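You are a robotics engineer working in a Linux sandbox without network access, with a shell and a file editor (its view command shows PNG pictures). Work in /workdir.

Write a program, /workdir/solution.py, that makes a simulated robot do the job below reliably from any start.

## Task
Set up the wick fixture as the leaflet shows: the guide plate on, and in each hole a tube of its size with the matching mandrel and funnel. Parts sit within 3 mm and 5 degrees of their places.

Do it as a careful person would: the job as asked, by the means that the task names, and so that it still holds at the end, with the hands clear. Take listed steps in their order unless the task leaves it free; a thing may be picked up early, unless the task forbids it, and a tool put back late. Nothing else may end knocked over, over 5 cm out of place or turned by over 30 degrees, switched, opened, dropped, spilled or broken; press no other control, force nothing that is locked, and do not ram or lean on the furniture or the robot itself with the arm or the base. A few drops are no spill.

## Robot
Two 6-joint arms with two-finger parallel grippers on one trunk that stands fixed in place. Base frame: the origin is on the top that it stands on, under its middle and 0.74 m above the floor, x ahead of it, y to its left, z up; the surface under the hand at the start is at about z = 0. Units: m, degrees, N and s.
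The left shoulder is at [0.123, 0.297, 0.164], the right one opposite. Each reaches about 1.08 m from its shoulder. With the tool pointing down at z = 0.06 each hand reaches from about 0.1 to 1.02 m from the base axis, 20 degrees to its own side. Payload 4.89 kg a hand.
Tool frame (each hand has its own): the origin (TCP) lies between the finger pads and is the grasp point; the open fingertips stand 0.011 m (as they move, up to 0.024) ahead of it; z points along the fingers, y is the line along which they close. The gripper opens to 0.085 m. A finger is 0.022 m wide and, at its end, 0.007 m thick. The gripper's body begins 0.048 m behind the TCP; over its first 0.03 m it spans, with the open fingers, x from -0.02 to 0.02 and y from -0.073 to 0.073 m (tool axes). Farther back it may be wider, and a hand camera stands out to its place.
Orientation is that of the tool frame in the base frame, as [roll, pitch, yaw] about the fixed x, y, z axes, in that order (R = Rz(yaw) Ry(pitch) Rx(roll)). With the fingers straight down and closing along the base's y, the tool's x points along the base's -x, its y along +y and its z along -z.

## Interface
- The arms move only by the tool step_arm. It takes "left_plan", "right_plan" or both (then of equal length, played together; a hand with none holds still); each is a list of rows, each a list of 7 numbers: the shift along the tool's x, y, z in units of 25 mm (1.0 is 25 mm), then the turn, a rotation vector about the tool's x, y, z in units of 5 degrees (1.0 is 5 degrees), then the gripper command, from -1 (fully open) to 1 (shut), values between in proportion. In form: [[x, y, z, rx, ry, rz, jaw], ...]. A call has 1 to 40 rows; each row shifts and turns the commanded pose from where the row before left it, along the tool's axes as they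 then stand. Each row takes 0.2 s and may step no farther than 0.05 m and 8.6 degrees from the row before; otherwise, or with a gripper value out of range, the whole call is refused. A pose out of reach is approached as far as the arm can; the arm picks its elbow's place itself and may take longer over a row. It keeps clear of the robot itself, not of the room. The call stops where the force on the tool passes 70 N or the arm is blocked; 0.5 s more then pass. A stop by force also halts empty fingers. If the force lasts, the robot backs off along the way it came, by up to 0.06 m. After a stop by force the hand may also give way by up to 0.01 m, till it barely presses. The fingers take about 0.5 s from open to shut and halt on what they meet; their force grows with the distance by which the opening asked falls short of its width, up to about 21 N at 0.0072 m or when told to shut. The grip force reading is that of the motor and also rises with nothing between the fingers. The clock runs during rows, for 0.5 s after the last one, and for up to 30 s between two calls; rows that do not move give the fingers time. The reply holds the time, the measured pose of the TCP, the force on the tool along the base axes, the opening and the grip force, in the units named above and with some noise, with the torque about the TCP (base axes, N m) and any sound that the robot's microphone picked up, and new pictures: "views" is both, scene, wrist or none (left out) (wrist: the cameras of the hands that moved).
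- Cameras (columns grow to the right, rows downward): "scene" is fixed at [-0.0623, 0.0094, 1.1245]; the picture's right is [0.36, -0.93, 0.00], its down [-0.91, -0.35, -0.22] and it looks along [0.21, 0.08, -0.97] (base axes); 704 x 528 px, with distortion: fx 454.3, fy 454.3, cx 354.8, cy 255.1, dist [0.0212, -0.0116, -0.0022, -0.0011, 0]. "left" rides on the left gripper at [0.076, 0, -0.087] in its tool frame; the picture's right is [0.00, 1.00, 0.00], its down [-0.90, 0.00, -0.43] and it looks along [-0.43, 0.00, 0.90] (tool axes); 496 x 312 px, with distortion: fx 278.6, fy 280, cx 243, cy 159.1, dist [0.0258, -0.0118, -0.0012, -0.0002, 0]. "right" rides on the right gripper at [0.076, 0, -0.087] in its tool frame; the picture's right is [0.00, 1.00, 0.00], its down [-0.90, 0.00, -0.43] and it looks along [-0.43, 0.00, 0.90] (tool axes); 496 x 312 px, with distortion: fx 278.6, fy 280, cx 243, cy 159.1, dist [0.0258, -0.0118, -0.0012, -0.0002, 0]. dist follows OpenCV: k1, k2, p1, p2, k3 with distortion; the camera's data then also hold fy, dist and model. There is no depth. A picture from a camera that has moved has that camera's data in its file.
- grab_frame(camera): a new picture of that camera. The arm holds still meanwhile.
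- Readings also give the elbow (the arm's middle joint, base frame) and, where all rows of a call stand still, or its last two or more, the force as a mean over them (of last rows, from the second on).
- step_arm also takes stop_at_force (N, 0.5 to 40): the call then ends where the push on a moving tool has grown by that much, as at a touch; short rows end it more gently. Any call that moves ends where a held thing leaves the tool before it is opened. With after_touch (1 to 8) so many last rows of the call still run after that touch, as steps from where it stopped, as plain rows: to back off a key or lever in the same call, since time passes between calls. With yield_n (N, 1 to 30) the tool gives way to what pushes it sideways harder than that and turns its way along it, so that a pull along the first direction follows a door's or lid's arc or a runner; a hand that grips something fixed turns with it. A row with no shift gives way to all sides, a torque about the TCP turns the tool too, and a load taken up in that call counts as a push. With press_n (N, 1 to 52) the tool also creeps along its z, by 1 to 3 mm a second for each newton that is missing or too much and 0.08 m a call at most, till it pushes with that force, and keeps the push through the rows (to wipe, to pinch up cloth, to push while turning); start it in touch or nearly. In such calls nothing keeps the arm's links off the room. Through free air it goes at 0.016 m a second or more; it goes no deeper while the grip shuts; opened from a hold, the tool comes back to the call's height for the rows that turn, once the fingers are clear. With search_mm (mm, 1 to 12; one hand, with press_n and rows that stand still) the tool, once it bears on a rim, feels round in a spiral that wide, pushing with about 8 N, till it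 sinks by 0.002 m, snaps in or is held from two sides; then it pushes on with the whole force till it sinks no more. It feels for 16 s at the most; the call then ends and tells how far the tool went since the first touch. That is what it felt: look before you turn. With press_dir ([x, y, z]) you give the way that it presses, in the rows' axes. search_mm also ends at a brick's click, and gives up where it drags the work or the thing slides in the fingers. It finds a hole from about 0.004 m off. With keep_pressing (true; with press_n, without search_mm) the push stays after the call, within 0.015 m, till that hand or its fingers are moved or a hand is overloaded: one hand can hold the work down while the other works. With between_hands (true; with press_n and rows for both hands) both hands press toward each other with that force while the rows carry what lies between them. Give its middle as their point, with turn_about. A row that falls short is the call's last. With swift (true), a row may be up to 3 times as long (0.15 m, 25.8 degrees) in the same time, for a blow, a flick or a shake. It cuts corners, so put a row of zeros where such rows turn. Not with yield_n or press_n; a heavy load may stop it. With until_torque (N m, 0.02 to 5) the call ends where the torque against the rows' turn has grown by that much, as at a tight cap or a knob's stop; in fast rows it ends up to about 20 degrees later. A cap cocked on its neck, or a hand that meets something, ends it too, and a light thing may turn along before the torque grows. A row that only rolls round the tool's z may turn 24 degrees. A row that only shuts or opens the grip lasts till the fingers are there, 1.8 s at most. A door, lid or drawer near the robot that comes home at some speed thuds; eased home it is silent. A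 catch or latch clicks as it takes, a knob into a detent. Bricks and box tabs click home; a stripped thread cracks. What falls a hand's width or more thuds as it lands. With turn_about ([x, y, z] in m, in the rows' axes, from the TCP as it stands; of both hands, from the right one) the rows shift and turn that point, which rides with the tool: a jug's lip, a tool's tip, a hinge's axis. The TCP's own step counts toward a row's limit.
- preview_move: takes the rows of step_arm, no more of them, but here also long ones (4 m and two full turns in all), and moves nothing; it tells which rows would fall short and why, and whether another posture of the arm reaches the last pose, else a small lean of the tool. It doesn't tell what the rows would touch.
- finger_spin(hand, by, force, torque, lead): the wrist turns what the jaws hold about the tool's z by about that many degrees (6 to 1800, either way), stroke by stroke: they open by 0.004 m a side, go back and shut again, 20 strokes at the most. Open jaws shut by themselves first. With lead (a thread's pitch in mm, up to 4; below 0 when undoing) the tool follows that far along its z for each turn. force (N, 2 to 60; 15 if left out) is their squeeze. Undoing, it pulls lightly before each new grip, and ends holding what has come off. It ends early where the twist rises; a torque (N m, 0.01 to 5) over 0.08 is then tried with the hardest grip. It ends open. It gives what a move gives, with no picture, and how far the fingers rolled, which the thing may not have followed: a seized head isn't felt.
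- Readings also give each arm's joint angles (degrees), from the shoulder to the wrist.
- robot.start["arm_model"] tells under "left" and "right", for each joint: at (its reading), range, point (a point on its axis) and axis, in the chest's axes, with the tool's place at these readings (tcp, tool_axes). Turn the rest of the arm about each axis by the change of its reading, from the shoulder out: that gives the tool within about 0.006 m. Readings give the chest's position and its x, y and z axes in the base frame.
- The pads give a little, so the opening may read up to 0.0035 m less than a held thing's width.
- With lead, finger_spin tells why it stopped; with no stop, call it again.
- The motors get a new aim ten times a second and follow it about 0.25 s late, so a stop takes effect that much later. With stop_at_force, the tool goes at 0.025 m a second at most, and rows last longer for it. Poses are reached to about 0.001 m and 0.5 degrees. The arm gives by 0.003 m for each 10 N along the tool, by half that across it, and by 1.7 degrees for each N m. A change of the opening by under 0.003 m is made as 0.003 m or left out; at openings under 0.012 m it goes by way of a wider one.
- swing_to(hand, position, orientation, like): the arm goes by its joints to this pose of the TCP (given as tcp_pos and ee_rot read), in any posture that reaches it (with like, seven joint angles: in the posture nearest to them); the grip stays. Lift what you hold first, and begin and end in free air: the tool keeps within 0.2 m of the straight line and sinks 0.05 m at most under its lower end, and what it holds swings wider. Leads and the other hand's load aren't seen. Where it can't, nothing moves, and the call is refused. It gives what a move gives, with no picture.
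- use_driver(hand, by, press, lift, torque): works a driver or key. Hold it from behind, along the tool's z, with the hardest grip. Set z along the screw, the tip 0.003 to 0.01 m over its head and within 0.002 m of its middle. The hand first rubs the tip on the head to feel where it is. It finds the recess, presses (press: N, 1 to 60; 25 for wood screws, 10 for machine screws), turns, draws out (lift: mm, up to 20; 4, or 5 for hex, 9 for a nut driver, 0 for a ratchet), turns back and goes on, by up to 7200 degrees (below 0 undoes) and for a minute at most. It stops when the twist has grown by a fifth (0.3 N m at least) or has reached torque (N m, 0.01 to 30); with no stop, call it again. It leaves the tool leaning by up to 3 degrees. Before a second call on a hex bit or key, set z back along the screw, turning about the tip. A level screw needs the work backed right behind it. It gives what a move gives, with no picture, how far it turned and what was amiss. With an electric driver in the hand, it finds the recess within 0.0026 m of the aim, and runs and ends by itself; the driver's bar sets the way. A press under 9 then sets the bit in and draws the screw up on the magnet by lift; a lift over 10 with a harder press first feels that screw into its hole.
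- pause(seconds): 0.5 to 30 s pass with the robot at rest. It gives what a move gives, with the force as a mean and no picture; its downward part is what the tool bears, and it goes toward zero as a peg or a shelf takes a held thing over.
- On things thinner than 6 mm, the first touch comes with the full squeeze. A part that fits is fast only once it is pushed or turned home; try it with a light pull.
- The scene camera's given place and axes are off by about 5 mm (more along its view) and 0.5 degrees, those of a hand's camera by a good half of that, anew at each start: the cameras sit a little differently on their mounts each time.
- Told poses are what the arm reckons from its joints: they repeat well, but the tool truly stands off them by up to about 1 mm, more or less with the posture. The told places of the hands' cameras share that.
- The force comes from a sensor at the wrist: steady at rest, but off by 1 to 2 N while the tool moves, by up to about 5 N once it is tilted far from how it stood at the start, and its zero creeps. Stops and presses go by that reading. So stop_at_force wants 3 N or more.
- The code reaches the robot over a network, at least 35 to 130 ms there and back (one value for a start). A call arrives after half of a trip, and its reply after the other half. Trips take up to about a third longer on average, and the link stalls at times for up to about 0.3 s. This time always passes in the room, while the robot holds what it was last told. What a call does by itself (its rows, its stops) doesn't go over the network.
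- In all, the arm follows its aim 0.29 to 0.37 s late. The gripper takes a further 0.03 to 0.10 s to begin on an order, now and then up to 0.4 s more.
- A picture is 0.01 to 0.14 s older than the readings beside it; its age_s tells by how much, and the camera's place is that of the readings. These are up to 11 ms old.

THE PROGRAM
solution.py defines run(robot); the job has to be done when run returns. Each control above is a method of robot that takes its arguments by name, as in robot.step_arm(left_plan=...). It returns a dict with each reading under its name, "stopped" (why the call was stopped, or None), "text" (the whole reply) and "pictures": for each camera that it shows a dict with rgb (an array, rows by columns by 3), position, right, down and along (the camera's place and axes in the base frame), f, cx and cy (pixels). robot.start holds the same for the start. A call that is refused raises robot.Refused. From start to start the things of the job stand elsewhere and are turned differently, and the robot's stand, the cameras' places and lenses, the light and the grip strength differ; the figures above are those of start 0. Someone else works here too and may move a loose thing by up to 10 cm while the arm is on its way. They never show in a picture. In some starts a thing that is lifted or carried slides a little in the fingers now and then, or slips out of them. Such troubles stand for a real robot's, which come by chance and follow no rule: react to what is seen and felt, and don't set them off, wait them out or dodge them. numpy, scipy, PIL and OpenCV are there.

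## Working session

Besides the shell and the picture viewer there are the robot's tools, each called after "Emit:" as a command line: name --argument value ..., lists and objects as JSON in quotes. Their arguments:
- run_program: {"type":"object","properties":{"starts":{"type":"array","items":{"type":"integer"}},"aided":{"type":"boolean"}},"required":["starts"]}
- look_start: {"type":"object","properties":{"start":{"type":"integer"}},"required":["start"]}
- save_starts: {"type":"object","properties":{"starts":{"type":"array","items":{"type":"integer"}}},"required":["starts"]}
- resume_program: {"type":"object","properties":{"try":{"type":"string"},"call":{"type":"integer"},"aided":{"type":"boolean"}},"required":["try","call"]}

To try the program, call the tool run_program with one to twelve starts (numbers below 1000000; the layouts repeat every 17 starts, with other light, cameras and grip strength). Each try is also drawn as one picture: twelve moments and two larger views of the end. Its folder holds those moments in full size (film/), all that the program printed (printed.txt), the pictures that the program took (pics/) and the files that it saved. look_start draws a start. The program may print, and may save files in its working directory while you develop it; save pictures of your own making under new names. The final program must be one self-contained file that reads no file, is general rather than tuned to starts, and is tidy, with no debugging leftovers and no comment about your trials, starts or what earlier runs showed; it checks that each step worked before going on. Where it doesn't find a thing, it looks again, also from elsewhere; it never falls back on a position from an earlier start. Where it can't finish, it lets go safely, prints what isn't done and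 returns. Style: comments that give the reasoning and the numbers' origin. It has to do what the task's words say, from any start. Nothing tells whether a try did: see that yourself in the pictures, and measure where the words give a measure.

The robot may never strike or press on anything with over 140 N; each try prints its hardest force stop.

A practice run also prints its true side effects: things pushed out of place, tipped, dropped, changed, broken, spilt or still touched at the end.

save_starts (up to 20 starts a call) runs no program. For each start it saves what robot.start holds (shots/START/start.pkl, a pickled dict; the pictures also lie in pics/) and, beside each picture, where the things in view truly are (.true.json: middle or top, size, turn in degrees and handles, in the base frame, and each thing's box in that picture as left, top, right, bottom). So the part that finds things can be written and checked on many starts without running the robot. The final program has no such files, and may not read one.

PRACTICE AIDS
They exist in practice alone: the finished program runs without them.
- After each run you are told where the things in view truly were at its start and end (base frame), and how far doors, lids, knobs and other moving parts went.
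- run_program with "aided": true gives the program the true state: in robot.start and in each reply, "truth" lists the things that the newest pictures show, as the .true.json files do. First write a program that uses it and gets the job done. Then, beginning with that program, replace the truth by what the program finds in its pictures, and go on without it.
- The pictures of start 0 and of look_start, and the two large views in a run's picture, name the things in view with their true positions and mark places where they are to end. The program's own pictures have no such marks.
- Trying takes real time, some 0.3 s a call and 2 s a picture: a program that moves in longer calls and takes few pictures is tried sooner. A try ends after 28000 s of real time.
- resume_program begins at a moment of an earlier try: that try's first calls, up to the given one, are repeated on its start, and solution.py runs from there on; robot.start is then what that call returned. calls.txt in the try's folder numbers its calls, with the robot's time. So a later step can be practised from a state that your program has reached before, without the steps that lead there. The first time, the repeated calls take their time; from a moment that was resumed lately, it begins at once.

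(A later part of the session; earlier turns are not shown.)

```bash
cd /workdir && cat dev/p6_sight.py
```

```text
# ------------------------------------------------------------------------ seeing where a part is

SEEN = 0.33             # least score: metal shows only part of its outline against any one background


@dataclass
class Kind:
    """How a kind of part is held and where it ends."""
    grip_depth: float       # how far below its top the fingertips go
    seated: float           # height of its origin in the finished fixture
    entry: float            # height of its origin when it just touches what it goes into or onto
    push: float             # N that end a careful descent; the reading wanders by 2 N
    slack: float = 0.0045   # how far from its seat's height it counts as home; a catch holds it 8 mm or more above
    seen: float = SEEN      # least score at rest


# In the leaflet's order.  A tube stands on its hole's floor at 8 mm, so its mouth is at 118 mm.  The mandrel
# rests in the tube's cone and reaches up to 145.5 mm, and a funnel's socket takes the tube's last 10 mm.
# A mandrel can only catch on its tube's rim, and its thin, bright steel shows poorly.
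KINDS = {"plate": Kind(0.0075, PLATE_TOP, PIN_TOP + PLATE_SIZE[2], 6.0),
         "tube": Kind(0.027, 0.008, PLATE_TOP, 5.0),
         "mandrel": Kind(0.022, 0.0205, 0.118, 4.0, slack=0.010, seen=0.23),
         "funnel": Kind(0.015, 0.108, 0.1455, 4.0)}
FROM_THE_SIDE, FROM_ABOVE = (-40, -30, -20), (15, 30, 0, -15)       # pitches of a hand that looks


class Sight(Workplace):
    """Measures parts on the table, in the fingers and in the fixture, and finds lost ones."""

    def in_seat(self, kind, seat=0):
        return next((part for part in self.parts if part.kind == kind and part.seat == seat), None)

    def free_seat(self, part):
        if part.kind == "plate":
            return 0
        return next((seat for seat, wide in enumerate(SEAT_IS_WIDE)
                     if part.wide in (wide, None) and not self.in_seat(part.kind, seat)), None)

    def goal(self, block, part, seat):
        along = 0 if part.kind == "plate" else SEATS[seat]
        return block @ frame((along, 0, KINDS[part.kind].seated - BLOCK_SIZE[2]))

    def locate(self, views, part):
        """Fit a part that rests about where it was last seen; tells how well the pictures bear it out."""
        level = frame(part.middle, heading(part.pose[:2, 0]))
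        if part.is_rod and not part.fallen:
            # From above, a thin rod cannot be told to a millimetre; the hole that it stands in can.
            rack = min(self.racks, key=lambda rack: np.linalg.norm((rack - part.pose)[:2, 3]))
            if np.abs(inverse(rack) @ part.pose)[0, 3] > RACK_SIZE[0] / 2:
                return 1.0      # it stands in the fixture, where examine() has just measured it
            rack, _ = best_match(views, RACK, around(rack, x=(0.004, 0.001), y=(0.004, 0.001), yaw=(1, 1)))
            rack, support = fit(views, RACK, rack, (2, 2, 0.1, 0.05, 0.05, 1))
            part.pose = min(rack_holes(rack), key=lambda hole: np.linalg.norm((hole - part.pose)[:2, 3]))
        else:
            turn = 0 if part.kind == "funnel" else 2
            grid = around(part.pose, level, x=(0.010, 0.001), y=(0.010, 0.001), yaw=(turn, 1))
            pose, _ = best_match(views, part.shape, grid, stay=0.03)
            part.pose, support = fit(views, part.shape, pose, (3, 3, 0.1, 0.05, 0.05, 2), level)
        dbg("  located", part, part.pose, support, truth_of(part))  #D
        return support

    def watch(self, hand, part, seat):
        """The other hand's pictures of a part in this hand over its seat, from two sides."""
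        def dislike(sights):
            # Best is a look along the jaws' line, about which the part can swing, and not along the row of seats.
            level = unit(sights * (1, 1, 0))
            along_jaws, along_row = np.abs(level @ hand.aim[:3, 1]), np.abs(level @ self.block[:3, 0])
            return 10 * (1 - along_jaws) + 30 * np.maximum(along_row - 0.88, 0)

        views, drop = [], part.pose[2, 3] - KINDS[part.kind].seated
        for _ in range(2):
            views += self.look_at(self.other(hand), part.pose[:3, 3] + 0.02 * UP, FROM_THE_SIDE,
                                  [part, self.in_seat("tube", seat)], views, dislike, drop)
        return views

    def in_hand(self, hand, views, part):
        """Where a part now sits in the fingers, and its score.

        It can slide and swing between the pads, but not across them.
        """
        pads = hand.pose @ frame((0, 0, fingertip(hand.opening) - PAD))
        spread = (1.5, 0.7, 1, 0.5, 1, 0.5)
        near = dict(x=(0.002, 0.0005), z=(0.003, 0.001), pitch=(1.5, 0.5))
        far = dict(x=(0.008, 0.002), z=(0.012, 0.003), pitch=(30, 1))
        stayed = settle(views, part.shape, around(part.pose, pads, **near), spread, pads)
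        rough, _ = best_match(views, part.shape, around(part.pose, pads, **far), stay=0.1)
        slid = settle(views, part.shape, around(rough, pads, **near), spread, pads)
        # Reflections in the metal can pass for a slide, so one has to fit clearly better.
        pose, score = slid if slid[1] > stayed[1] + 0.03 else stayed
        dbg("  in hand", inverse(pads) @ pose @ inverse(part.pose) @ pads, stayed[1], slid[1], "opening", hand.opening, len(views), truth_of(part, pose))  #D
        return pose, score

    def sight_seat(self, hand, views, part, seat):
        """The part's goal as these pictures show it, from the thing that it goes into or onto."""
        goal = self.goal(hand.block, part, seat)
        if part.kind == "plate":
            return goal         # the block is fixed, and each arm has measured it
        if part.kind == "tube":
            pose, support = fit(views, PLATE, self.in_seat("plate").pose, (1, 1, 0.1, 0.05, 0.05, 0.3))
            if support < 0.35:
                raise Setback("the plate is not seen on its posts")
            goal[:2, 3] = apply(pose, (SEATS[seat], 0, 0))[:2]
        else:
            tube = self.in_seat("tube", seat)
            shape = self.outside_seat(tube)
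            grid = around(self.goal(hand.block, tube, seat), x=(0.002, 0.0005), y=(0.002, 0.0005))
            pose, _ = best_match(views, shape, grid)
            mouth = pose @ frame(shape.length * UP)
            pose, support = fit(views, shape, pose, (1, 1, 0.1, 0.3, 0.3, 0.05), mouth, (2, 1.5, 1.5))
            goal[:2, 3] = apply(pose, shape.length * UP)[:2]
        dbg("  seat", goal, support, (goal - self.goal(hand.block, part, seat))[:2, 3] * 1000)  #D
        # The play in the holes is about a millimetre, so the block alone does where the view is poor.
        return goal if support > 0.5 else self.goal(hand.block, part, seat)

    def outside_seat(self, part):
        """What shows of a part that is home."""
        kind = KINDS[part.kind]
        return part.shape.sunk(kind.entry - kind.seated) if part.is_rod else part.shape

    def at_seat(self, views, part, goal):
        """The pose and score of a part that is home or has caught a little above."""
        grid = around(shifted(goal, 0.006 * UP), x=(0.002, 0.001), y=(0.002, 0.001), z=(0.009, 0.001))
        pose, _ = best_match(views, self.outside_seat(part), grid, blur=1.0)
        return settle(views, self.outside_seat(part), [pose], (0.7, 0.7, 1, 0.5, 0.5, 0.5))

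    def is_home(self, part, goal, pose, score):
        error = inverse(goal) @ pose
        dbg("check", part, error, score, truth_of(part, pose))  #D
        kind = KINDS[part.kind]
        return (score > kind.seen and np.linalg.norm(error[:2, 3]) < 3 * MM and abs(error[2, 3]) < kind.slack
                and lean(error) < (1.5 if part.kind == "plate" else 4))

    # -- finding a part again

    def resting_pose(self, views, part, guess):
        """The pose and score of a part near a guess, in whichever way it has come to rest."""
        shape = part.shape
        if part.kind == "plate":
            grid = around(guess, x=(0.010, 0.002), y=(0.010, 0.002), yaw=(3, 1))
            return settle(views, shape, grid, (3, 3, 0.1, 0.05, 0.05, 2))
        if part.kind == "funnel":
            level = frame(apply(guess, shape.length / 2 * UP))
            ways = [frame((*level[:2, 3], 0)), frame((*level[:2, 3], shape.length), pitch=180)]
            ways += [lying(shape, level[:2, 3], yaw) for yaw in range(0, 360, 15)]
            grids = [around(way, level, x=(0.014, 0.002), y=(0.014, 0.002)) for way in ways]
            return max((settle(views, shape, grid, (2, 2, 0.1, 0.05, 0.05, 8), level) for grid in grids),
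                       key=lambda match: match[1])
        if lean(guess) > 10:
            return match_fallen_rod(views, shape, guess, self.bars() + [self.in_seat("plate").solid()])
        grid = around(guess, x=(0.002, 0.001), y=(0.002, 0.001), pitch=(2, 1), roll=(2, 1))
        return guess, best_match(views, shape.sunk(RACK_SIZE[2]), grid, blur=1.0)[1]

    def examine(self, part, guess, seat=None):
        """Look closely from three sides whether a part is about there, or in that seat, and how."""
        part.pose = guess
        target = part.middle + (0.03 * UP if part.is_rod and not part.fallen else 0)

        def dislike(sights):
            # Nothing should stand in the way, and only views across a fallen rod tell how high it lies.
            lines = target - sights[:, None] * np.linspace(0.015, 0.10, 10)[:, None]
            blocked = gap_to_solids(lines, 0.005, self.room([part])) < 0
            return 20 * blocked * (seat is None) + 10 * part.fallen * np.abs(sights @ guess[:3, 2])

        for hand in sorted(self.hands, key=lambda hand: -target[1] * hand.arm.inward):
            self.call(hand)
            views = []
            for _ in range(3):
                pitches = FROM_ABOVE if seat is None else FROM_THE_SIDE + (0,)
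                views += self.look_at(hand, target, pitches, [part], views, dislike)
            if len(views) > 1:
                break
        else:
            return False
        if seat is not None:
            part.pose, score = self.at_seat(views, part, guess)
            part.seat = seat if self.is_home(part, guess, part.pose, score) else None
        else:
            part.pose, score = self.resting_pose(views, part, guess)
        dbg("examined", part, part.pose, lean(part.pose), score, len(views), truth_of(part))  #D
        # Anywhere but home, a part has more ways to be mistaken.
        return part.seat is not None or score > KINDS[part.kind].seen + 0.04

    def guesses(self, views, part):
        """Where pictures from high above suggest a part, best first."""
        if part.kind == "plate":
            return [pose for pose, score in find_bars(self.of_table(views), PLATE)[:3] if score > 0.3]
        if part.kind == "funnel":
            spots = funnel_candidates(self.of_table(views), part.wide, 3)
            return [frame((*place, 0)) for place, strength in spots if strength > 0.1]
        rack = self.racks[part.kind == "mandrel"]
        apart, at_fixture = [], []
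        for pose in find_fallen_rods(views, self.first_views, part.shape):
            level = level_at(part.shape, pose)
            # A rod falls between its rack and the fixture, and may roll about three times its length.
            if np.linalg.norm(np.linspace(rack, self.block, 10)[:, :2, 3] - level[:2, 3], axis=1).min() < 0.35:
                # The plate's edges are new too and pass for a rod, so places at the fixture come last.
                near = (np.abs(inverse(self.block) @ level)[:2, 3] < (0.14, 0.035)).all()
                (at_fixture if near else apart).append(pose)
        # On or in its own rack it is hard to tell from the other rods at this distance.
        on_rack = shifted(lying(part.shape, rack[:2, 3], heading(rack[:2, 0])), RACK_SIZE[2] * UP)
        holes = [hole for hole in rack_holes(rack)
                 if all(np.linalg.norm((hole - other.pose)[:2, 3]) > 0.01 for other in self.parts if other is not part)]
        return apart[:2] + [on_rack] + holes + at_fixture[:3]

    def find_again(self, part, near_seat):
        """Look where a part was to go, where it last rested, and then over the whole table."""
        last, seat = part.pose, self.free_seat(part)
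        if near_seat and seat is not None and self.examine(part, self.goal(self.block, part, seat), seat):
            return
        if last[2, 3] < 0.05 and self.examine(part, last):
            return
        views = []
        for stations in ROUNDS:
            for hand in self.hands:
                views += self.look_round(hand, stations, [part])
            if any(self.examine(part, guess) for guess in self.guesses(views, part)):
                return
        part.pose = last
        raise Setback(f"the {part} is not to be found")
```

```bash
cd /workdir && head -c 29000 dev/p7_job.py
```

```text
# ------------------------------------------------------------------------------------ the job

HOVER = 0.010           # gap at which the hand stops for a last look
TIGHT = 0.003           # least gap to other things at a grasp
SWING = 7.0             # room for a carried part to swing; at the plate's ends it doubles the usual margin
TRIES = 10              # for each part; each stroke that draws a fallen one out of a corner takes one


def grasps(part, anywhere=False):
    """Tool poses that take a part as it rests, with what speaks against each.

    To go into the fixture it is held by its top or middle; to be brought elsewhere it may be held anywhere.
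    """
    depth, axis = KINDS[part.kind].grip_depth, part.pose[:3, 2]
    asides = [0]        # how far the pads may be set off its middle, across the jaws' line
    if part.kind == "plate":
        tops, asides = [(part.middle, 0)], np.linspace(-0.105, 0.105, 15) if anywhere else [0, -0.02, 0.02]
        yaws = heading(part.pose[:2, 0]) + np.array([0, 180])
    elif anywhere and part.is_lump:
        tops, asides = [(apply(part.pose, 0.75 * part.shape.length * UP), 0)], [0, -0.005, 0.005]
        yaws = heading(axis) + np.arange(-180, 180, 15)
    else:
        shares = np.linspace(1, 0.25, 5) if anywhere and part.is_rod and part.fallen else [1]
        tops = [(apply(part.pose, share * part.shape.length * UP), 10 * abs(share - 0.625)) for share in shares]
        yaws = np.arange(-180, 180, 15) if abs(axis[2]) > 0.98 else heading(axis) + np.array([0, 180])
    if axis[2] < -0.98:
        pitches = (55, -45)     # from its head onto its side is 100 degrees: all that the table leaves the hand
    elif part.fallen and not anywhere:
        pitches = (35, -35, 45, -45, 55, 25, -25)       # aslant, so that the hand can turn it upright
    else:
        pitches = (0, 15, -15, 30, -25, 45, 55)
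    poses, costs = [], []
    for (top, cost), aside, yaw, pitch in itertools.product(tops, asides, yaws, pitches):
        # The pads' lowest corner goes to the grip depth, but keeps a millimetre off the table.
        corner = PAD * (np.cos(np.radians(pitch)) + abs(np.sin(np.radians(pitch))))
        pads = top + ((0.008 if part.fallen else corner) - depth) * axis + apply(frame(yaw=yaw), (aside, 0, 0))
        pads[2] = max(pads[2], corner + MM)
        poses.append(tool(pads, yaw, pitch) @ frame((0, 0, PAD - fingertip(part.width))))
        # Flat on the pads it is held more surely than by two corners.
        by_corners = part.is_lump * abs(np.sin(2 * np.radians(yaw - heading(axis))))
        costs.append(cost + 200 * min(abs(aside), 0.02) + 4 * by_corners + 0.1 * abs(pitch) + 0.01 * abs(wrap(yaw)))
    return np.array(poses), np.array(costs)


def raised(poses, height):
    poses = np.array(poses)
    poses[..., 2, 3] += height
    return poses


def tightness(gaps):
    """The cost of a gap: none from the usual margin up, and no way at all under the least."""
    return np.where(gaps < TIGHT, np.inf, np.maximum(ROOM_MARGIN - gaps, 0) / MM)


class NoGrasp(Setback):
    """There is no room for a hand at a part."""


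@dataclass
class Plan:
    cost: float
    hand: Hand = None
    grasp: np.ndarray = None
    stopover: np.ndarray = None     # where a part is laid or slid that cannot go straight to its seat


class Job(Sight):
    """Takes the parts to the fixture, one by one."""

    # -- choosing how to hold a part

    def column(self, hand, poses, rise, part):
        """The least gap while the open hand goes straight up from each pose."""
        return np.min([self.gap(hand, raised(poses, height), part.opening, [part])
                       for height in (0, rise / 2, rise)], axis=0)

    def way_out(self, part, pose):
        """How far a part at this pose has to rise to be free of what it stands in or on."""
        heights = np.arange(0.02, 0.13, 0.005)
        balls = part.balls(pose)
        free = gap_to_solids(balls[:, :3] + heights[:, None, None] * UP, balls[:, 3], self.room([part])) > HOVER
        return heights[free.argmax()]

    def setting(self, hand, part, held, goal):
        """The best tool pose that has a held part at its goal, and its cost; round parts may be turned at will."""
        if part.kind == "plate":
            turns = (0, 180)
        elif lean(goal) < 10:
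            turns = range(0, 360, 15)
        else:
            # On its side, it is turned so that the jaws are level: for a lump, as it lay.
            turns = (0,) if part.is_lump else np.array([90, 270]) - heading(held[1, :2])
        poses = np.array([goal @ frame(yaw=turn) for turn in turns]) @ inverse(held)
        yaws, pitches, _ = np.transpose([tool_angles(pose) for pose in poses])
        costs = tightness(self.column(hand, poses, self.way_out(part, goal), part)) + 0.03 * np.abs(yaws)
        costs[(poses[:, 2, 2] > -0.4) | (np.abs(pitches) > 66)] = np.inf
        return poses[costs.argmin()], costs.min()

    def options(self, part, hands, anywhere=False):
        """The grasps for which there is room, best first; ones like those that have failed come later."""
        poses, costs = grasps(part, anywhere)
        plans = []
        for hand in hands:
            total = costs + tightness(self.column(hand, poses, part.approach, part))
            # Other things being equal, each hand keeps to its own side.
            total += 2 * (part.pose[1, 3] * hand.arm.inward < 0)
            for failed in part.tried:
                total += 6 * (failed.hand is hand) * (np.abs(poses - failed.grasp)[:, :3].sum(axis=(1, 2)) < 0.1)
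            plans += [Plan(cost, hand, pose) for cost, pose in zip(total, poses) if np.isfinite(cost)]
        return sorted(plans, key=lambda plan: plan.cost)

    def cheapest(self, part, options, goal):
        """The option that best serves both ends of the trip to a goal."""
        best = Plan(np.inf)
        for option in options:
            if option.cost < best.cost:
                cost = option.cost + self.setting(option.hand, part, inverse(option.grasp) @ part.pose, goal)[1]
                best = min(best, Plan(cost, option.hand, option.grasp), key=lambda plan: plan.cost)
        return best

    def serves(self, part, pose, goal):
        """Whether a part could be taken from a pose to its goal with room to spare."""
        with part.supposed_at(pose):
            return self.cheapest(part, self.options(part, self.hands)[:12], goal).cost < 16

    def around_part(self, part, off_bases):
        """All that a part on the table has to keep clear of, with a radius of off_bases round each arm's foot."""
        bases = [cylinder(hand.arm.base, hand.arm.base + UP, off_bases) for hand in self.hands]
        return self.room([part]) + MAST + bases

    def stopovers(self, part, goal):
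        """Poses on free table, nearest first, from which a round part could be taken to its goal."""
        places = itertools.product(np.arange(0.15, self.leaflet[0, 3] + 0.1, 0.06),
                                   self.block[1, 3] + np.arange(-0.48, 0.5, 0.06))
        # Close to its own base an arm has too little room to turn the hand.
        solids = self.around_part(part, 0.21)
        for place in sorted(places, key=lambda place: np.linalg.norm(place - part.middle[:2])):
            for yaw in range(0, 360, 45):
                pose = lying(part.shape, place, yaw)
                # It may roll a little when it is let go.
                if part.gap(pose, solids) > 0.04 and self.serves(part, pose, goal):
                    yield pose

    def relays(self, part, options, goal):
        """Plans to lay a round part where it can be taken afresh."""
        for stopover in itertools.islice(self.stopovers(part, goal), 30):
            plan = self.cheapest(part, options, stopover)
            if plan.hand is not None:
                yield replace(plan, stopover=stopover)

    def drags(self, plate, options, goal):
        """Plans to slide the plate straight to where a hand can take it by its middle, shortest first."""
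        solids = self.around_part(plate, Arm.BASE_RADIUS)
        least = min(plate.gap(plate.pose, solids) - MM, ROOM_MARGIN / 2)
        # It stays a half length inside the table's sides, which are 0.6 m from the fixture.
        farthest = max(abs((plate.pose - self.block)[1, 3]), 0.48)
        ways = [(plate.pose @ frame(yaw=turn))[:3, 0] for turn in range(0, 360, 30)]
        for distance in np.arange(0.01, 0.25, 0.01):
            ways = [way for way in ways if plate.gap(shifted(plate.pose, distance * way), solids) > least
                    and abs((plate.pose - self.block)[1, 3] + distance * way[1]) <= farthest]
            for way in ways:
                stopover = shifted(plate.pose, distance * way)
                # It has to serve with some way to spare, as it is measured anew there.
                if all(self.serves(plate, shifted(stopover, -spare * way), goal) for spare in (0, 0.015)):
                    for option in options:
                        path = [shifted(option.grasp, length * way) for length in np.linspace(0, distance, 8)]
                        if self.column(option.hand, path, plate.approach, plate).min() > TIGHT:
                            yield replace(option, stopover=stopover)

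    def plan(self, part, hands):
        """How to take a part to its seat, or else to a place from which that can be done."""
        seat = self.free_seat(part)
        if seat is None:
            raise Setback(f"there is no seat left for a {part}")
        goal = self.goal(self.block, part, seat)
        plan = self.cheapest(part, self.options(part, hands), goal)
        if plan.hand is None:
            options = self.options(part, hands, anywhere=True)[:40]
            detours = self.drags if part.kind == "plate" else self.relays
            plan = next(detours(part, options, goal), None) if options else None
        if plan is None:
            raise NoGrasp(f"no hand can take the {part} where it is")
        dbg("plan", part, plan.hand.side, plan.cost, plan.grasp[:3, 3], tool_angles(plan.grasp), plan.stopover)  #D
        return plan

    # -- moving a part

    def way_to_open(self, part):
        """The direction, across or along a fallen part, in which it soonest comes to where a hand can take it."""
        rested, room = part.pose, self.room([part])
        level = level_at(part.shape, rested)
        ways = [level[:3, 1], -level[:3, 1], level[:3, 0], -level[:3, 0]]
        least = min(part.gap(rested, room), 0) - MM
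        for distance in np.arange(0.01, 0.15, 0.01):
            ways = [way for way in ways if part.gap(shifted(rested, distance * way), room) > least]
            for way in ways:
                with part.supposed_at(shifted(rested, distance * way)):
                    if self.options(part, self.hands, anywhere=True):
                        return way
        raise Setback(f"the {part} lies out of the hands' reach")

    def draw_aside(self, part):
        """Draw a part that lies too near to something toward the open, under the shut fingertips.

        If it rolls it comes along by half of the stroke, so the stroke is twice what they reach beyond it.
        """
        balls, way = part.balls(part.pose), self.way_to_open(part)
        choices = list(itertools.product((0.004, 0.008, 0.012, 0.018), balls[::2], (0, 180)))
        poses = np.array([tool(ball[:3] + part.shape.radius * UP + (PAD - beyond) * way, heading(way) + turn)
                          @ frame((0, 0, -fingertip(0))) for beyond, ball, turn in choices])
        strokes = np.array([2 * beyond * way for beyond, _, _ in choices])
        ends = np.array([shifted(pose, stroke) for pose, stroke in zip(poses, strokes)])
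        options = []
        for hand in self.hands:
            gaps = np.min([self.gap(hand, each, 0, [part]) for each in (poses, raised(poses, 0.03), ends)], axis=0)
            for gap, (beyond, ball, _), pose, stroke in zip(gaps, choices, poses, strokes):
                # Room for the fingers counts most, then a long stroke, then a hold near the middle.
                cost = 5 * max(2 - gap / MM, 0) - beyond / MM + 100 * np.linalg.norm(ball[:3] - part.middle)
                options.append((cost, gap, hand, pose, stroke))
        _, gap, hand, pose, stroke = min(options, key=lambda option: option[0])
        dbg("roll out", hand.side, gap, pose, stroke)  #D
        # The way down is felt, so fingers that graze the leaflet on it do no harm.
        if gap < -0.006:
            raise Setback(f"the {part} lies out of the hands' reach")
        self.call(hand)
        hand.grip(0.0)
        self.go(hand, raised(pose, 0.03))
        hand.feel(-0.036 * UP, 3.0, 2 * MM)
        hand.wipe(stroke, 3.0)
        part.pose = shifted(part.pose, stroke * (1 + abs(way @ part.pose[:3, 2])) / 2)

    def approach(self, part):
        """Bring an open hand over a part, looking twice on the way; returns the plan for it."""
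        plan = self.plan(part, self.hands)
        hand, above = plan.hand, part.approach
        try:
            self.call(hand)
            over = raised(plan.grasp, above)
            stands = np.array([over @ frame((0, 0, -0.05)), raised(over, 0.05), over])
            self.go(hand, stands[np.minimum(self.gap(hand, stands, hand.opening), ROOM_MARGIN).argmax()])
            hand.grip(part.opening)
            views = [self.look(hand, [part])]
            if self.locate(views, part) < 0.4:
                raise Setback(f"the {part} is not where it was")
            plan = self.plan(part, [hand])
            self.go(hand, raised(plan.grasp, above))
        finally:
            part.tried.append(plan)
        views.append(self.look(hand, [part]))
        before = part.pose
        if self.locate(views[1:], part) < 0.4 or np.linalg.norm((part.pose - before)[:3, 3]) > 5 * MM:
            raise Setback(f"the {part} has moved")
        self.locate(views, part)
        poses, _ = grasps(part, plan.stopover is not None)
        plan.grasp = poses[np.linalg.norm((poses - plan.grasp)[:, :3], axis=(1, 2)).argmin()]
        hand.line_to(raised(plan.grasp, above))
        return plan

    def grip(self, hand, part, grasp):
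        """Go down onto a part and take it."""
        hand.feel((grasp - hand.aim)[2, 3] * UP, 4.0)
        if np.linalg.norm((hand.pose - grasp)[:3, 3]) > 2.5 * MM:
            raise Setback(f"the fingers did not get to the {part}")
        hand.grip(0.0)
        dbg("gripped", hand.opening, hand.force, (hand.pose - grasp)[:3, 3] * 1000)  #D
        if not part.width - 0.0035 < hand.opening < part.span + 0.0035:
            hand.grip(part.opening)
            raise Setback(f"the fingers missed the {part}")
        if part.is_rod:
            # The two sizes are 2 mm apart, and the opening reads them to 0.4 mm.
            part.wide = bool(hand.opening > SHAPES[part.kind, True].radius + SHAPES[part.kind, False].radius + 0.2 * MM)
        part.held = inverse(hand.pose) @ part.pose
        part.held[1, 3] -= apply(inverse(hand.pose), part.middle)[1]        # the jaws have centred it
        self.look(hand)  #D
        dbg("  closed", truth_of(part, hand.pose @ part.held))  #D

    def check_grip(self, hand, part):
        if not hand.holding:
            raise Setback(f"the {part} has slipped out")

    def draw_out(self, hand, part, height):
        """Lift a held part straight up.  One that binds would take other things along, so it is left in."""
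        start = hand.aim
        free = hand.feel(height * UP, 8.0, 2 * MM + height / 10)
        self.check_grip(hand, part)
        if not free:
            hand.feel((start - hand.aim)[2, 3] * UP, 8.0)
            self.let_go(hand, part)
            raise Setback(f"the {part} binds")

    def carry(self, hand, part, pose):
        # It may swing in the fingers, so the farther it stands out of them, the more room it gets.
        load = part.balls(part.held)
        load[:, 3] += np.radians(SWING) * np.linalg.norm(load[:, :3], axis=1)
        try:
            self.go(hand, pose, [part], load)
        except NoWay:
            self.go(hand, pose, [part], part.balls(part.held))      # out of a corner, the usual margin has to do
        self.check_grip(hand, part)

    def line_up(self, hand, part, seat):
        """Hold a part over its seat and measure both, till they agree; returns the tool pose that has it home."""
        kind = KINDS[part.kind]
        pose, cost = self.setting(hand, part, part.held, self.goal(hand.block, part, seat))
        if np.isinf(cost):
            raise Setback(f"the {part} cannot be set down as it is held")
        for _ in range(4):
            self.carry(hand, part, raised(pose, kind.entry - kind.seated + 2 * HOVER))
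            with part.supposed_at(hand.pose @ part.held):
                # A hand's own camera looks along a rod and cannot tell its lean; the plate it sees well.
                views = [] if part.kind == "plate" else self.watch(hand, part, seat)
                views.append(self.look(hand, [part, self.in_seat("tube", seat)]))
                now, score = self.in_hand(hand, views, part)
            if score < SEEN:
                raise Setback(f"the {part} is not seen in the fingers")
            part.held, balls = inverse(hand.pose) @ now, part.balls(now)
            for view in views:
                view.hide_balls(balls[:, :3], balls[:, 3])
            goal = self.sight_seat(hand, views, part, seat)
            if part.kind == "plate":
                goal = goal @ frame(yaw=180 * (goal[:3, 0] @ now[:3, 0] < 0))
            else:
                goal = frame(goal[:3, 3]) @ inverse(along_axis(now[:3, 3], now[:3, 2])) @ now
            pose = goal @ inverse(part.held)
            dbg("  error", inverse(now) @ goal)  #D
            # A small correction comes out true without another look.
            if np.linalg.norm((now - goal)[:2, 3]) < 7 * MM and lean(now) < 3.5:
                return pose
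        raise Setback(f"the {part} does not stay still in the fingers")

    def lower(self, hand, part, pose, rise):
        """Lower a held part till the tool is at pose, feeling it past edges; tells whether it got there."""
        kind, before = KINDS[part.kind], np.inf
        hand.line_to(raised(pose, rise))
        while True:
            hand.feel(((pose - hand.pose)[2, 3] - kind.slack) * UP, kind.push)
            self.check_grip(hand, part)
            aside, above = np.linalg.norm((hand.pose - pose)[:2, 3]), (hand.pose - pose)[2, 3]
            dbg("  feel", 0, above * 1000, (hand.pose - pose)[:2, 3] * 1000, hand.force, hand.opening)  #D
            if aside > 7 * MM or above < kind.slack or above > before - 2 * MM:
                return aside < 7 * MM and above < kind.slack
            before = above
            # The holes leave half a millimetre of play, and a tube catches at the top of its cone: first on
            # the plate, and 10 mm above its seat on the block, where only a tilt can move its foot.
            if part.kind == "tube" and above < 0.015:
                hand.rock(pose, np.r_[(pose @ part.held)[:2, 3], PLATE_TOP - PLATE_SIZE[2] / 2], kind.push)
            else:
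                hand.search(kind.push + 1, 3 * MM)

    def let_go(self, hand, part):
        hand.grip(part.opening)
        hand.line_to(raised(hand.aim, KINDS[part.kind].grip_depth + 0.04), 0.02)

    def put(self, hand, part):
        """Seat a held part, and check by eye that it is home."""
        kind, seat = KINDS[part.kind], self.free_seat(part)
        if seat is None:
            raise Setback(f"there is no seat left for a {part}")
        rise = kind.entry - kind.seated + HOVER
        for _ in range(3):
            pose = self.line_up(hand, part, seat)
            if self.lower(hand, part, pose, rise):
                break
            self.draw_out(hand, part, (pose - hand.pose)[2, 3] + rise)
        else:
            raise Setback(f"the {part} does not go home")
        goal = self.goal(hand.block, part, seat)
        # The plays of plate, tube and funnel add up to nearly 3 mm, and a search leaves them all at one side.
        aside = (goal - hand.pose @ part.held)[:3, 3] * (1, 1, 0)
        if part.kind == "funnel" and np.linalg.norm(aside) > MM:
            hand.feel(aside + 0.5 * MM * UP, kind.push, MM)
        part.pose = goal
        self.let_go(hand, part)
        views = [self.look(eye, [part]) for eye in ([hand] if part.kind == "plate" else self.hands)]
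        if not self.is_home(part, goal, *self.at_seat(views, part, goal)):
            raise Setback(f"the {part} does not look home")
        part.seat = seat

    def set_down(self, hand, part, goal):
        """Put a held part on the table or into its rack, and never let it fall."""
        with suppress(Setback):
            self.call(hand)
            pose, rise = self.setting(hand, part, part.held, goal)[0], self.way_out(part, goal)
            self.carry(hand, part, raised(pose, rise + HOVER))
            if part.is_rod and lean(goal) < 10:
                self.lower(hand, part, pose, rise)
        if hand.holding:
            hand.feel(-hand.aim[2, 3] * UP, KINDS[part.kind].push)
            part.pose = hand.pose @ part.held
            self.let_go(hand, part)

    def drag(self, hand, plate, goal):
        """Slide the plate over the table: lifted by one end, it would tip out of the fingers."""
        hand.feel((goal - plate.pose)[:3, 3] * (1, 1, 0), 8.0, 0.01)
        plate.pose = shifted(plate.pose, (hand.pose @ plate.held - plate.pose)[:3, 3] * (1, 1, 0))
        self.let_go(hand, plate)

    def place(self, part):
        try:
            plan = self.approach(part)
        except NoGrasp:
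            if part.fallen:
                self.draw_aside(part)
            raise
        hand, rested = plan.hand, part.pose
        self.grip(hand, part, plan.grasp)
        if part.kind == "plate" and plan.stopover is not None:
            self.drag(hand, part, plan.stopover)
            return
        try:
            self.draw_out(hand, part, self.way_out(part, rested) + 0.005)
            if plan.stopover is None:
                self.put(hand, part)
        finally:
            if hand.holding:
                self.set_down(hand, part, rested if plan.stopover is None else plan.stopover)

    def withdraw(self):
        """Take both hands straight up from whatever they are at; tells whether one had a part at the fixture."""
        at_fixture = False
        for hand in self.hands:
            if hand.asked_opening < FULLY_OPEN and hand.aim[2, 3] < PARKED[2] - 0.03:
                at_fixture |= bool((np.abs(inverse(self.block) @ hand.pose)[:2, 3] < (0.14, 0.06)).all())
                hand.feel(0.05 * UP, 10.0, 0.01)
        return at_fixture

    def finish(self, part):
        """Seat one part, finding it again after each setback; tells whether it is home."""
        near_seat = None
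        for _ in range(TRIES):
            try:
                if near_seat is not None:
                    self.find_again(part, near_seat)
                if part.seat is None:
                    self.place(part)
            except self.troubles as trouble:
                print(f"{part}: {trouble}")
                dbg("SETBACK", part, trouble, truth_of(part))  #D
            if part.seat is not None:
                return True
            near_seat = self.withdraw()
        return False

    def work(self):
        """Follow the leaflet; a step that cannot be finished ends the job, as the next ones rest on it."""
        for kind in KINDS:
            if not all([self.finish(part) for part in self.parts if part.kind == kind]):
                return


def run(robot):
    job = Job(robot)
    try:
        job.survey()
        job.work()
    except job.troubles as trouble:
        print(f"Stopped: {trouble}")
    for hand in job.hands:
        with suppress(*job.troubles):
            job.park(hand)
    left = [str(part) for part in job.parts if part.seat is None] if job.parts else ["all parts"]
    print("Not in place: " + ", ".join(left) if left else "The fixture is set up.")
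```

```bash
cd /workdir && ls runs | wc -l; grep -l "^plate:" runs/*/printed.txt | while read f; do echo "== $f"; grep "^plate:" $f | sort | uniq -c; tail -1 $f | cut -c1-150; done; cat dev/devlog.py
```

```text
177
== runs/021_start48/printed.txt
      1 plate: the left arm finds no clear way
calls 490 pics 125 sim 710.8 cpu 56
== runs/021_start57/printed.txt
      1 plate: the plate has slipped out
calls 551 pics 143 sim 742.3 cpu 52
== runs/021_start60/printed.txt
      1 plate: stopped in row 4 (left hand): the held thing left the tool; the commanded pose is now the measured one
calls 515 pics 135 sim 734.2 cpu 65
== runs/022_start31/printed.txt
      1 plate: stopped in row 1 (left hand): the held thing left the tool; the commanded pose is now the measured one
calls 332 pics 88 sim 491.6 cpu 55
== runs/024_start34/printed.txt
      1 plate: INJECTED: the held thing left the tool
calls 979 pics 250 sim 1592.3 cpu 230
== runs/024_start36/printed.txt
      1 plate: INJECTED: the held thing left the tool
calls 832 pics 211 sim 1531.6 cpu 216
== runs/033_start65/printed.txt
      2 plate: the left arm finds no clear way
calls 548 pics 136 sim 766.5 cpu 56
== runs/033_start66/printed.txt
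      1 plate: the plate has moved
calls 527 pics 137 sim 732.1 cpu 47
== runs/034_start71/printed.txt
      1 plate: stopped in row 1 (left hand): the held thing left the tool; the commanded pose is now the measured one
The fixture is set up.
== runs/034_start76/printed.txt
      1 plate: stopped in row 7 (left hand): the held thing left the tool; the commanded pose is now the measured one
The fixture is set up.
== runs/034_start78/printed.txt
      1 plate: stopped in row 4 (left hand): the held thing left the tool; the commanded pose is now the measured one
The fixture is set up.
== runs/034_start81/printed.txt
      1 plate: the plate is not seen in the fingers
The fixture is set up.
== runs/034_start82/printed.txt
      2 plate: the left arm finds no clear way
The fixture is set up.
== runs/035_start79/printed.txt
      1 plate: the plate has slipped out
calls 502 pics 127 sim 712.5 cpu 53
== runs/035_start81/printed.txt
      1 plate: the plate is not seen in the fingers
calls 546 pics 139 sim 793.7 cpu 59
== runs/037_start81/printed.txt
      1 plate: stopped in row 4 (left hand): the held thing left the tool; the commanded pose is now the measured one
calls 809 pics 197 sim 1408.0 cpu 284
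== runs/040_start77/printed.txt
      1 plate: stopped in row 6 (left hand): the held thing left the tool; the commanded pose is now the measured one
calls 772 pics 202 sim 1120.4 cpu 108
== runs/042_start95/printed.txt
      1 plate: stopped in row 1 (left hand): the held thing left the tool; the commanded pose is now the measured one
      1 plate: stopped in row 4 (left hand): the held thing left the tool; the commanded pose is now the measured one
The fixture is set up.
== runs/045_start101/printed.txt
      1 plate: the plate has moved
The fixture is set up.
== runs/045_start106/printed.txt
      1 plate: the plate has moved
The fixture is set up.
== runs/045_start111/printed.txt
      9 plate: no hand can take the plate where it is
      1 plate: the plate has moved
Not in place: tube, tube, tube, tube, mandrel, mandrel, mandrel, mandrel, plate, wide funnel, wide funnel, narrow funnel, narrow funnel
== runs/046_start111/printed.txt
      1 plate: stopped in row 6 (left hand): the held thing left the tool; the commanded pose is now the measured one
calls 726 pics 189 sim 1532.7 cpu 107
== runs/047_start14/printed.txt
      2 plate: the left arm finds no clear way
calls 173 pics 43 sim 253.7 cpu 63
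== runs/048_start112/printed.txt
      1 plate: stopped in row 11 (left hand): the held thing left the tool; the commanded pose is now the measured one
      9 plate: the plate is not to be found
Not in place: tube, tube, tube, tube, mandrel, mandrel, mandrel, mandrel, plate, wide funnel, wide funnel, narrow funnel, narrow funnel


# ======================= development wrapper (not part of the final program) =======================
import pickle as _pickle, time as _time, traceback as _traceback, builtins as _builtins
_LOG = []
_real_run = run
INJECT = None #INJ
_JOB = [None]
_place = Job.place
def _place2(self, part):
    _JOB[0] = self; self.now = part; return _place(self, part)
Job.place = _place2
Job.wiping = False
_aside = Job.draw_aside
def _aside2(self, part):
    self.wiping = True; return _aside(self, part)
Job.draw_aside = _aside2
_grip = Job.grip
def _grip2(self, *a):
    self.wiping = False; return _grip(self, *a)
Job.grip = _grip2
RESUME = None #RES
def _resumed(robot):
    """RESUME = (run, kind in hand, widths of that kind already seated, its width, last pose or None)"""
    name, kind, done, wide, last = RESUME
    L = _pickle.load(open(f"/workdir/runs/{name}/log.pkl", "rb"))[:90]
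    for _, _, r in L:
        for p in (r.get("pictures") or {}).values(): p["rgb"] = cv2.imdecode(np.frombuffer(p["rgb"], np.uint8), 1)
    class Replay:
        Refused = robot.Refused; start = L[0][2]; i = 0
        def __getattr__(s, name):
            def call(**kw):
                s.i += 1; assert L[s.i][0] == name; return L[s.i][2]
            return call
    job = Job(Replay()); job.survey()
    for h in job.hands:
        h.robot = robot; h._read(robot.start); h.aim = h.pose.copy(); h.asked_opening = FULLY_OPEN if h.opening > 0.083 else 0.0 if h.opening < 0.003 else h.opening
    for k in KINDS:
        P = [p for p in job.parts if p.kind == k]
        for p, w in zip(P, done if k == kind else [None] if k == "plate" else SEAT_IS_WIDE):
            p.wide = w; p.seat = job.free_seat(p); p.pose = job.goal(job.block, p, p.seat)
        if k == kind: break
    part = P[len(done)]; part.wide = wide
    if last: part.pose = frame(np.array(last[0]) / 1000, *last[1])
    job.withdraw()
    try: job.find_again(part, False)
    except Setback as e: dbg("SETBACK", part, e)
    job.finish(part)
    for h in job.hands: job.park(h)
def _pack(reply):
    if not isinstance(reply, dict): return reply
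    out = dict(reply)
    if out.get("pictures"):
        out["pictures"] = {c: {**p, "rgb": cv2.imencode(".png", np.ascontiguousarray(p["rgb"]))[1].tobytes()} for c, p in out["pictures"].items()}
    return out
class _Logged:
    def __init__(self, robot):
        self._robot = robot; self.start = robot.start; self.Refused = robot.Refused; self.t = 0.0; self.pics = 0
        _LOG.append(("start", {}, _pack(robot.start)))
        self._rng = np.random.default_rng(int(1e4 * abs(sum(robot.start["left_tcp_pos"])))); self._state = {}; self._drops = 0
    def _inject(self, kw):
        """emulate a slip-out early in a carry"""
        key = "left_plan" if "left_plan" in kw else "right_plan"; rows = kw[key]; side = key[:-5]
        if rows[-1][6] < 0.99: self._state.pop(side, None); return
        if side not in self._state:
            part = _JOB[0].now
            if _JOB[0].wiping: return
            self._state[side] = "armed" if self._drops < INJECT["max"] and self._rng.random() < INJECT.get(part.kind, 0) / (1 + 5 * (len(part.tried) > INJECT.get('again', 1))) else "no"; return
        if self._state[side] != "armed" or "stop_at_force" in kw or "press_n" in kw or len(rows) < 3: return
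        self._state[side] = "no"; self._drops += 1
        k = int(self._rng.integers(0, 5)) + 2 * (_JOB[0].now.kind == 'mandrel'); k = min(k, len(rows) - 2)
        rows = [list(r) for r in rows[:k + 3]]
        for r in rows[k:]: r[6] = 0.0
        self._robot.step_arm(**{key: rows})
        reply = dict(self._robot.step_arm(**{key: [[0, 0, 0, 0, 0, 0, 1]]}))
        reply["stopped"] = "INJECTED: the held thing left the tool"
        _LOG.append(("preview_move", {}, {"text": ""})); _LOG.append(("step_arm", kw, _pack(reply))); dbg("INJECT", k)
        return reply
    def __getattr__(self, name):
        def call(**kw):
            if name == "step_arm" and INJECT:
                reply = self._inject(kw)
                if reply: return reply
            try:
                reply = getattr(self._robot, name)(**kw)
            except self._robot.Refused as e:
                _LOG.append((name, kw, {"refused": str(e)})); dbg("REFUSED", name, e); raise
            if reply.get("stopped") and not kw.get("stop_at_force"): dbg("STOPPED", reply["stopped"])
            _LOG.append((name, kw, _pack(reply))); self.t = reply.get("time_s", self.t)
            return reply
        return call
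_R = [None]
_OUT = open("debug.txt", "w")
def dbg(*a):
    print(f"[{len(_LOG) - 1} t{_R[0].t:.0f}]", *[_fmt(x) for x in a], file=_OUT, flush=True)
import warnings as _w; _w.filterwarnings('ignore', 'Gimbal')
def _fmt(x):
    if isinstance(x, np.ndarray) and x.shape == (4, 4):
        return str(np.round(x[:3, 3] * 1000, 1).tolist()).replace(" ", "") + str(np.round(Rotation.from_matrix(x[:3, :3]).as_euler("xyz", degrees=True)[::-1], 1).tolist()).replace(" ", "")
    if isinstance(x, np.ndarray): return str(np.round(x.astype(float), 4).tolist()).replace(" ", "")
    if isinstance(x, (float, np.floating)): return f"{x:.4g}"
    return x
def truth_of(part, pose=None):
    """nearest true thing of that kind in the newest reply that has any (aided runs only)"""
    for _, _, r in _LOG[::-1]:
        if r.get("truth") is not None:
            T = [t for t in r["truth"] if (" " + part.kind) in t["name"]]
            if not T: return "T-"
            last = [r for _, _, r in _LOG if "left_tcp_pos" in r][-1]
            c = apply(part.pose if pose is None else pose, (0, 0, -0.005 if part.kind == "plate" else part.shape.length / 2))
            t = min(T, key=lambda t: np.linalg.norm(t["centre"] - c))
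            return f"T[{t['name'].split()[0]} {np.round((c - t['centre']) * 1000, 1).tolist()} tilt {t['tilt']} yaw {t['yaw']}]".replace(", ", ",")
    return ""
class _Fresh:
    def __init__(self, robot):
        self._r = robot; self.start = dict(robot.pause(seconds=0.5))
        self.start["pictures"] = {s: robot.grab_frame(camera=s)["pictures"][s] for s in ("left", "right")}
        self.start["arm_model"] = {"left": {"point": [[0.06, 0.42, 0]]}, "right": {"point": [[0.06, -0.42, 0]]}}
    def __getattr__(self, name): return getattr(self._r, name)
if INJECT and INJECT.get("drag"):
    _plan = Job.plan; _dragged = []; _drag = Job.drag
    def _plan2(self, part, hands):
        if part.kind != "plate" or _dragged: return _plan(self, part, hands)
        goal = self.goal(self.block, part, 0)
        options = [o for o in self.options(part, hands, True) if abs((inverse(part.pose) @ o.grasp)[0, 3]) > 0.08][:40]
        plan = next(p for p in self.drags(part, options, goal) if abs((inverse(part.pose) @ p.stopover)[1, 3]) > 0.05)
        dbg("plan forced", plan.hand.side, inverse(part.pose) @ plan.grasp, inverse(part.pose) @ plan.stopover); return plan
    def _drag2(self, hand, plate, goal):
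        _dragged.append(1); _drag(self, hand, plate, goal); dbg("dragged", goal, plate.pose)
    Job.plan, Job.drag = _plan2, _drag2
    Job.work = lambda self: self.finish(next(p for p in self.parts if p.kind == "plate"))
def run(robot):
    global RESUME
    if RESUME == "fresh": robot = _Fresh(robot); RESUME = None
    _R[0] = _Logged(robot); t0 = _time.process_time()
    try:
        (_resumed if RESUME else _real_run)(_R[0])
    except Exception:
        dbg(_traceback.format_exc()); print("CRASH", _traceback.format_exc().splitlines()[-1])
    finally:
        _pickle.dump(_LOG, open("log.pkl", "wb"))
        print("calls", len(_LOG), "pics", sum(l[0] == "grab_frame" for l in _LOG), "sim", _R[0].t, "cpu", round(_time.process_time() - t0))
```

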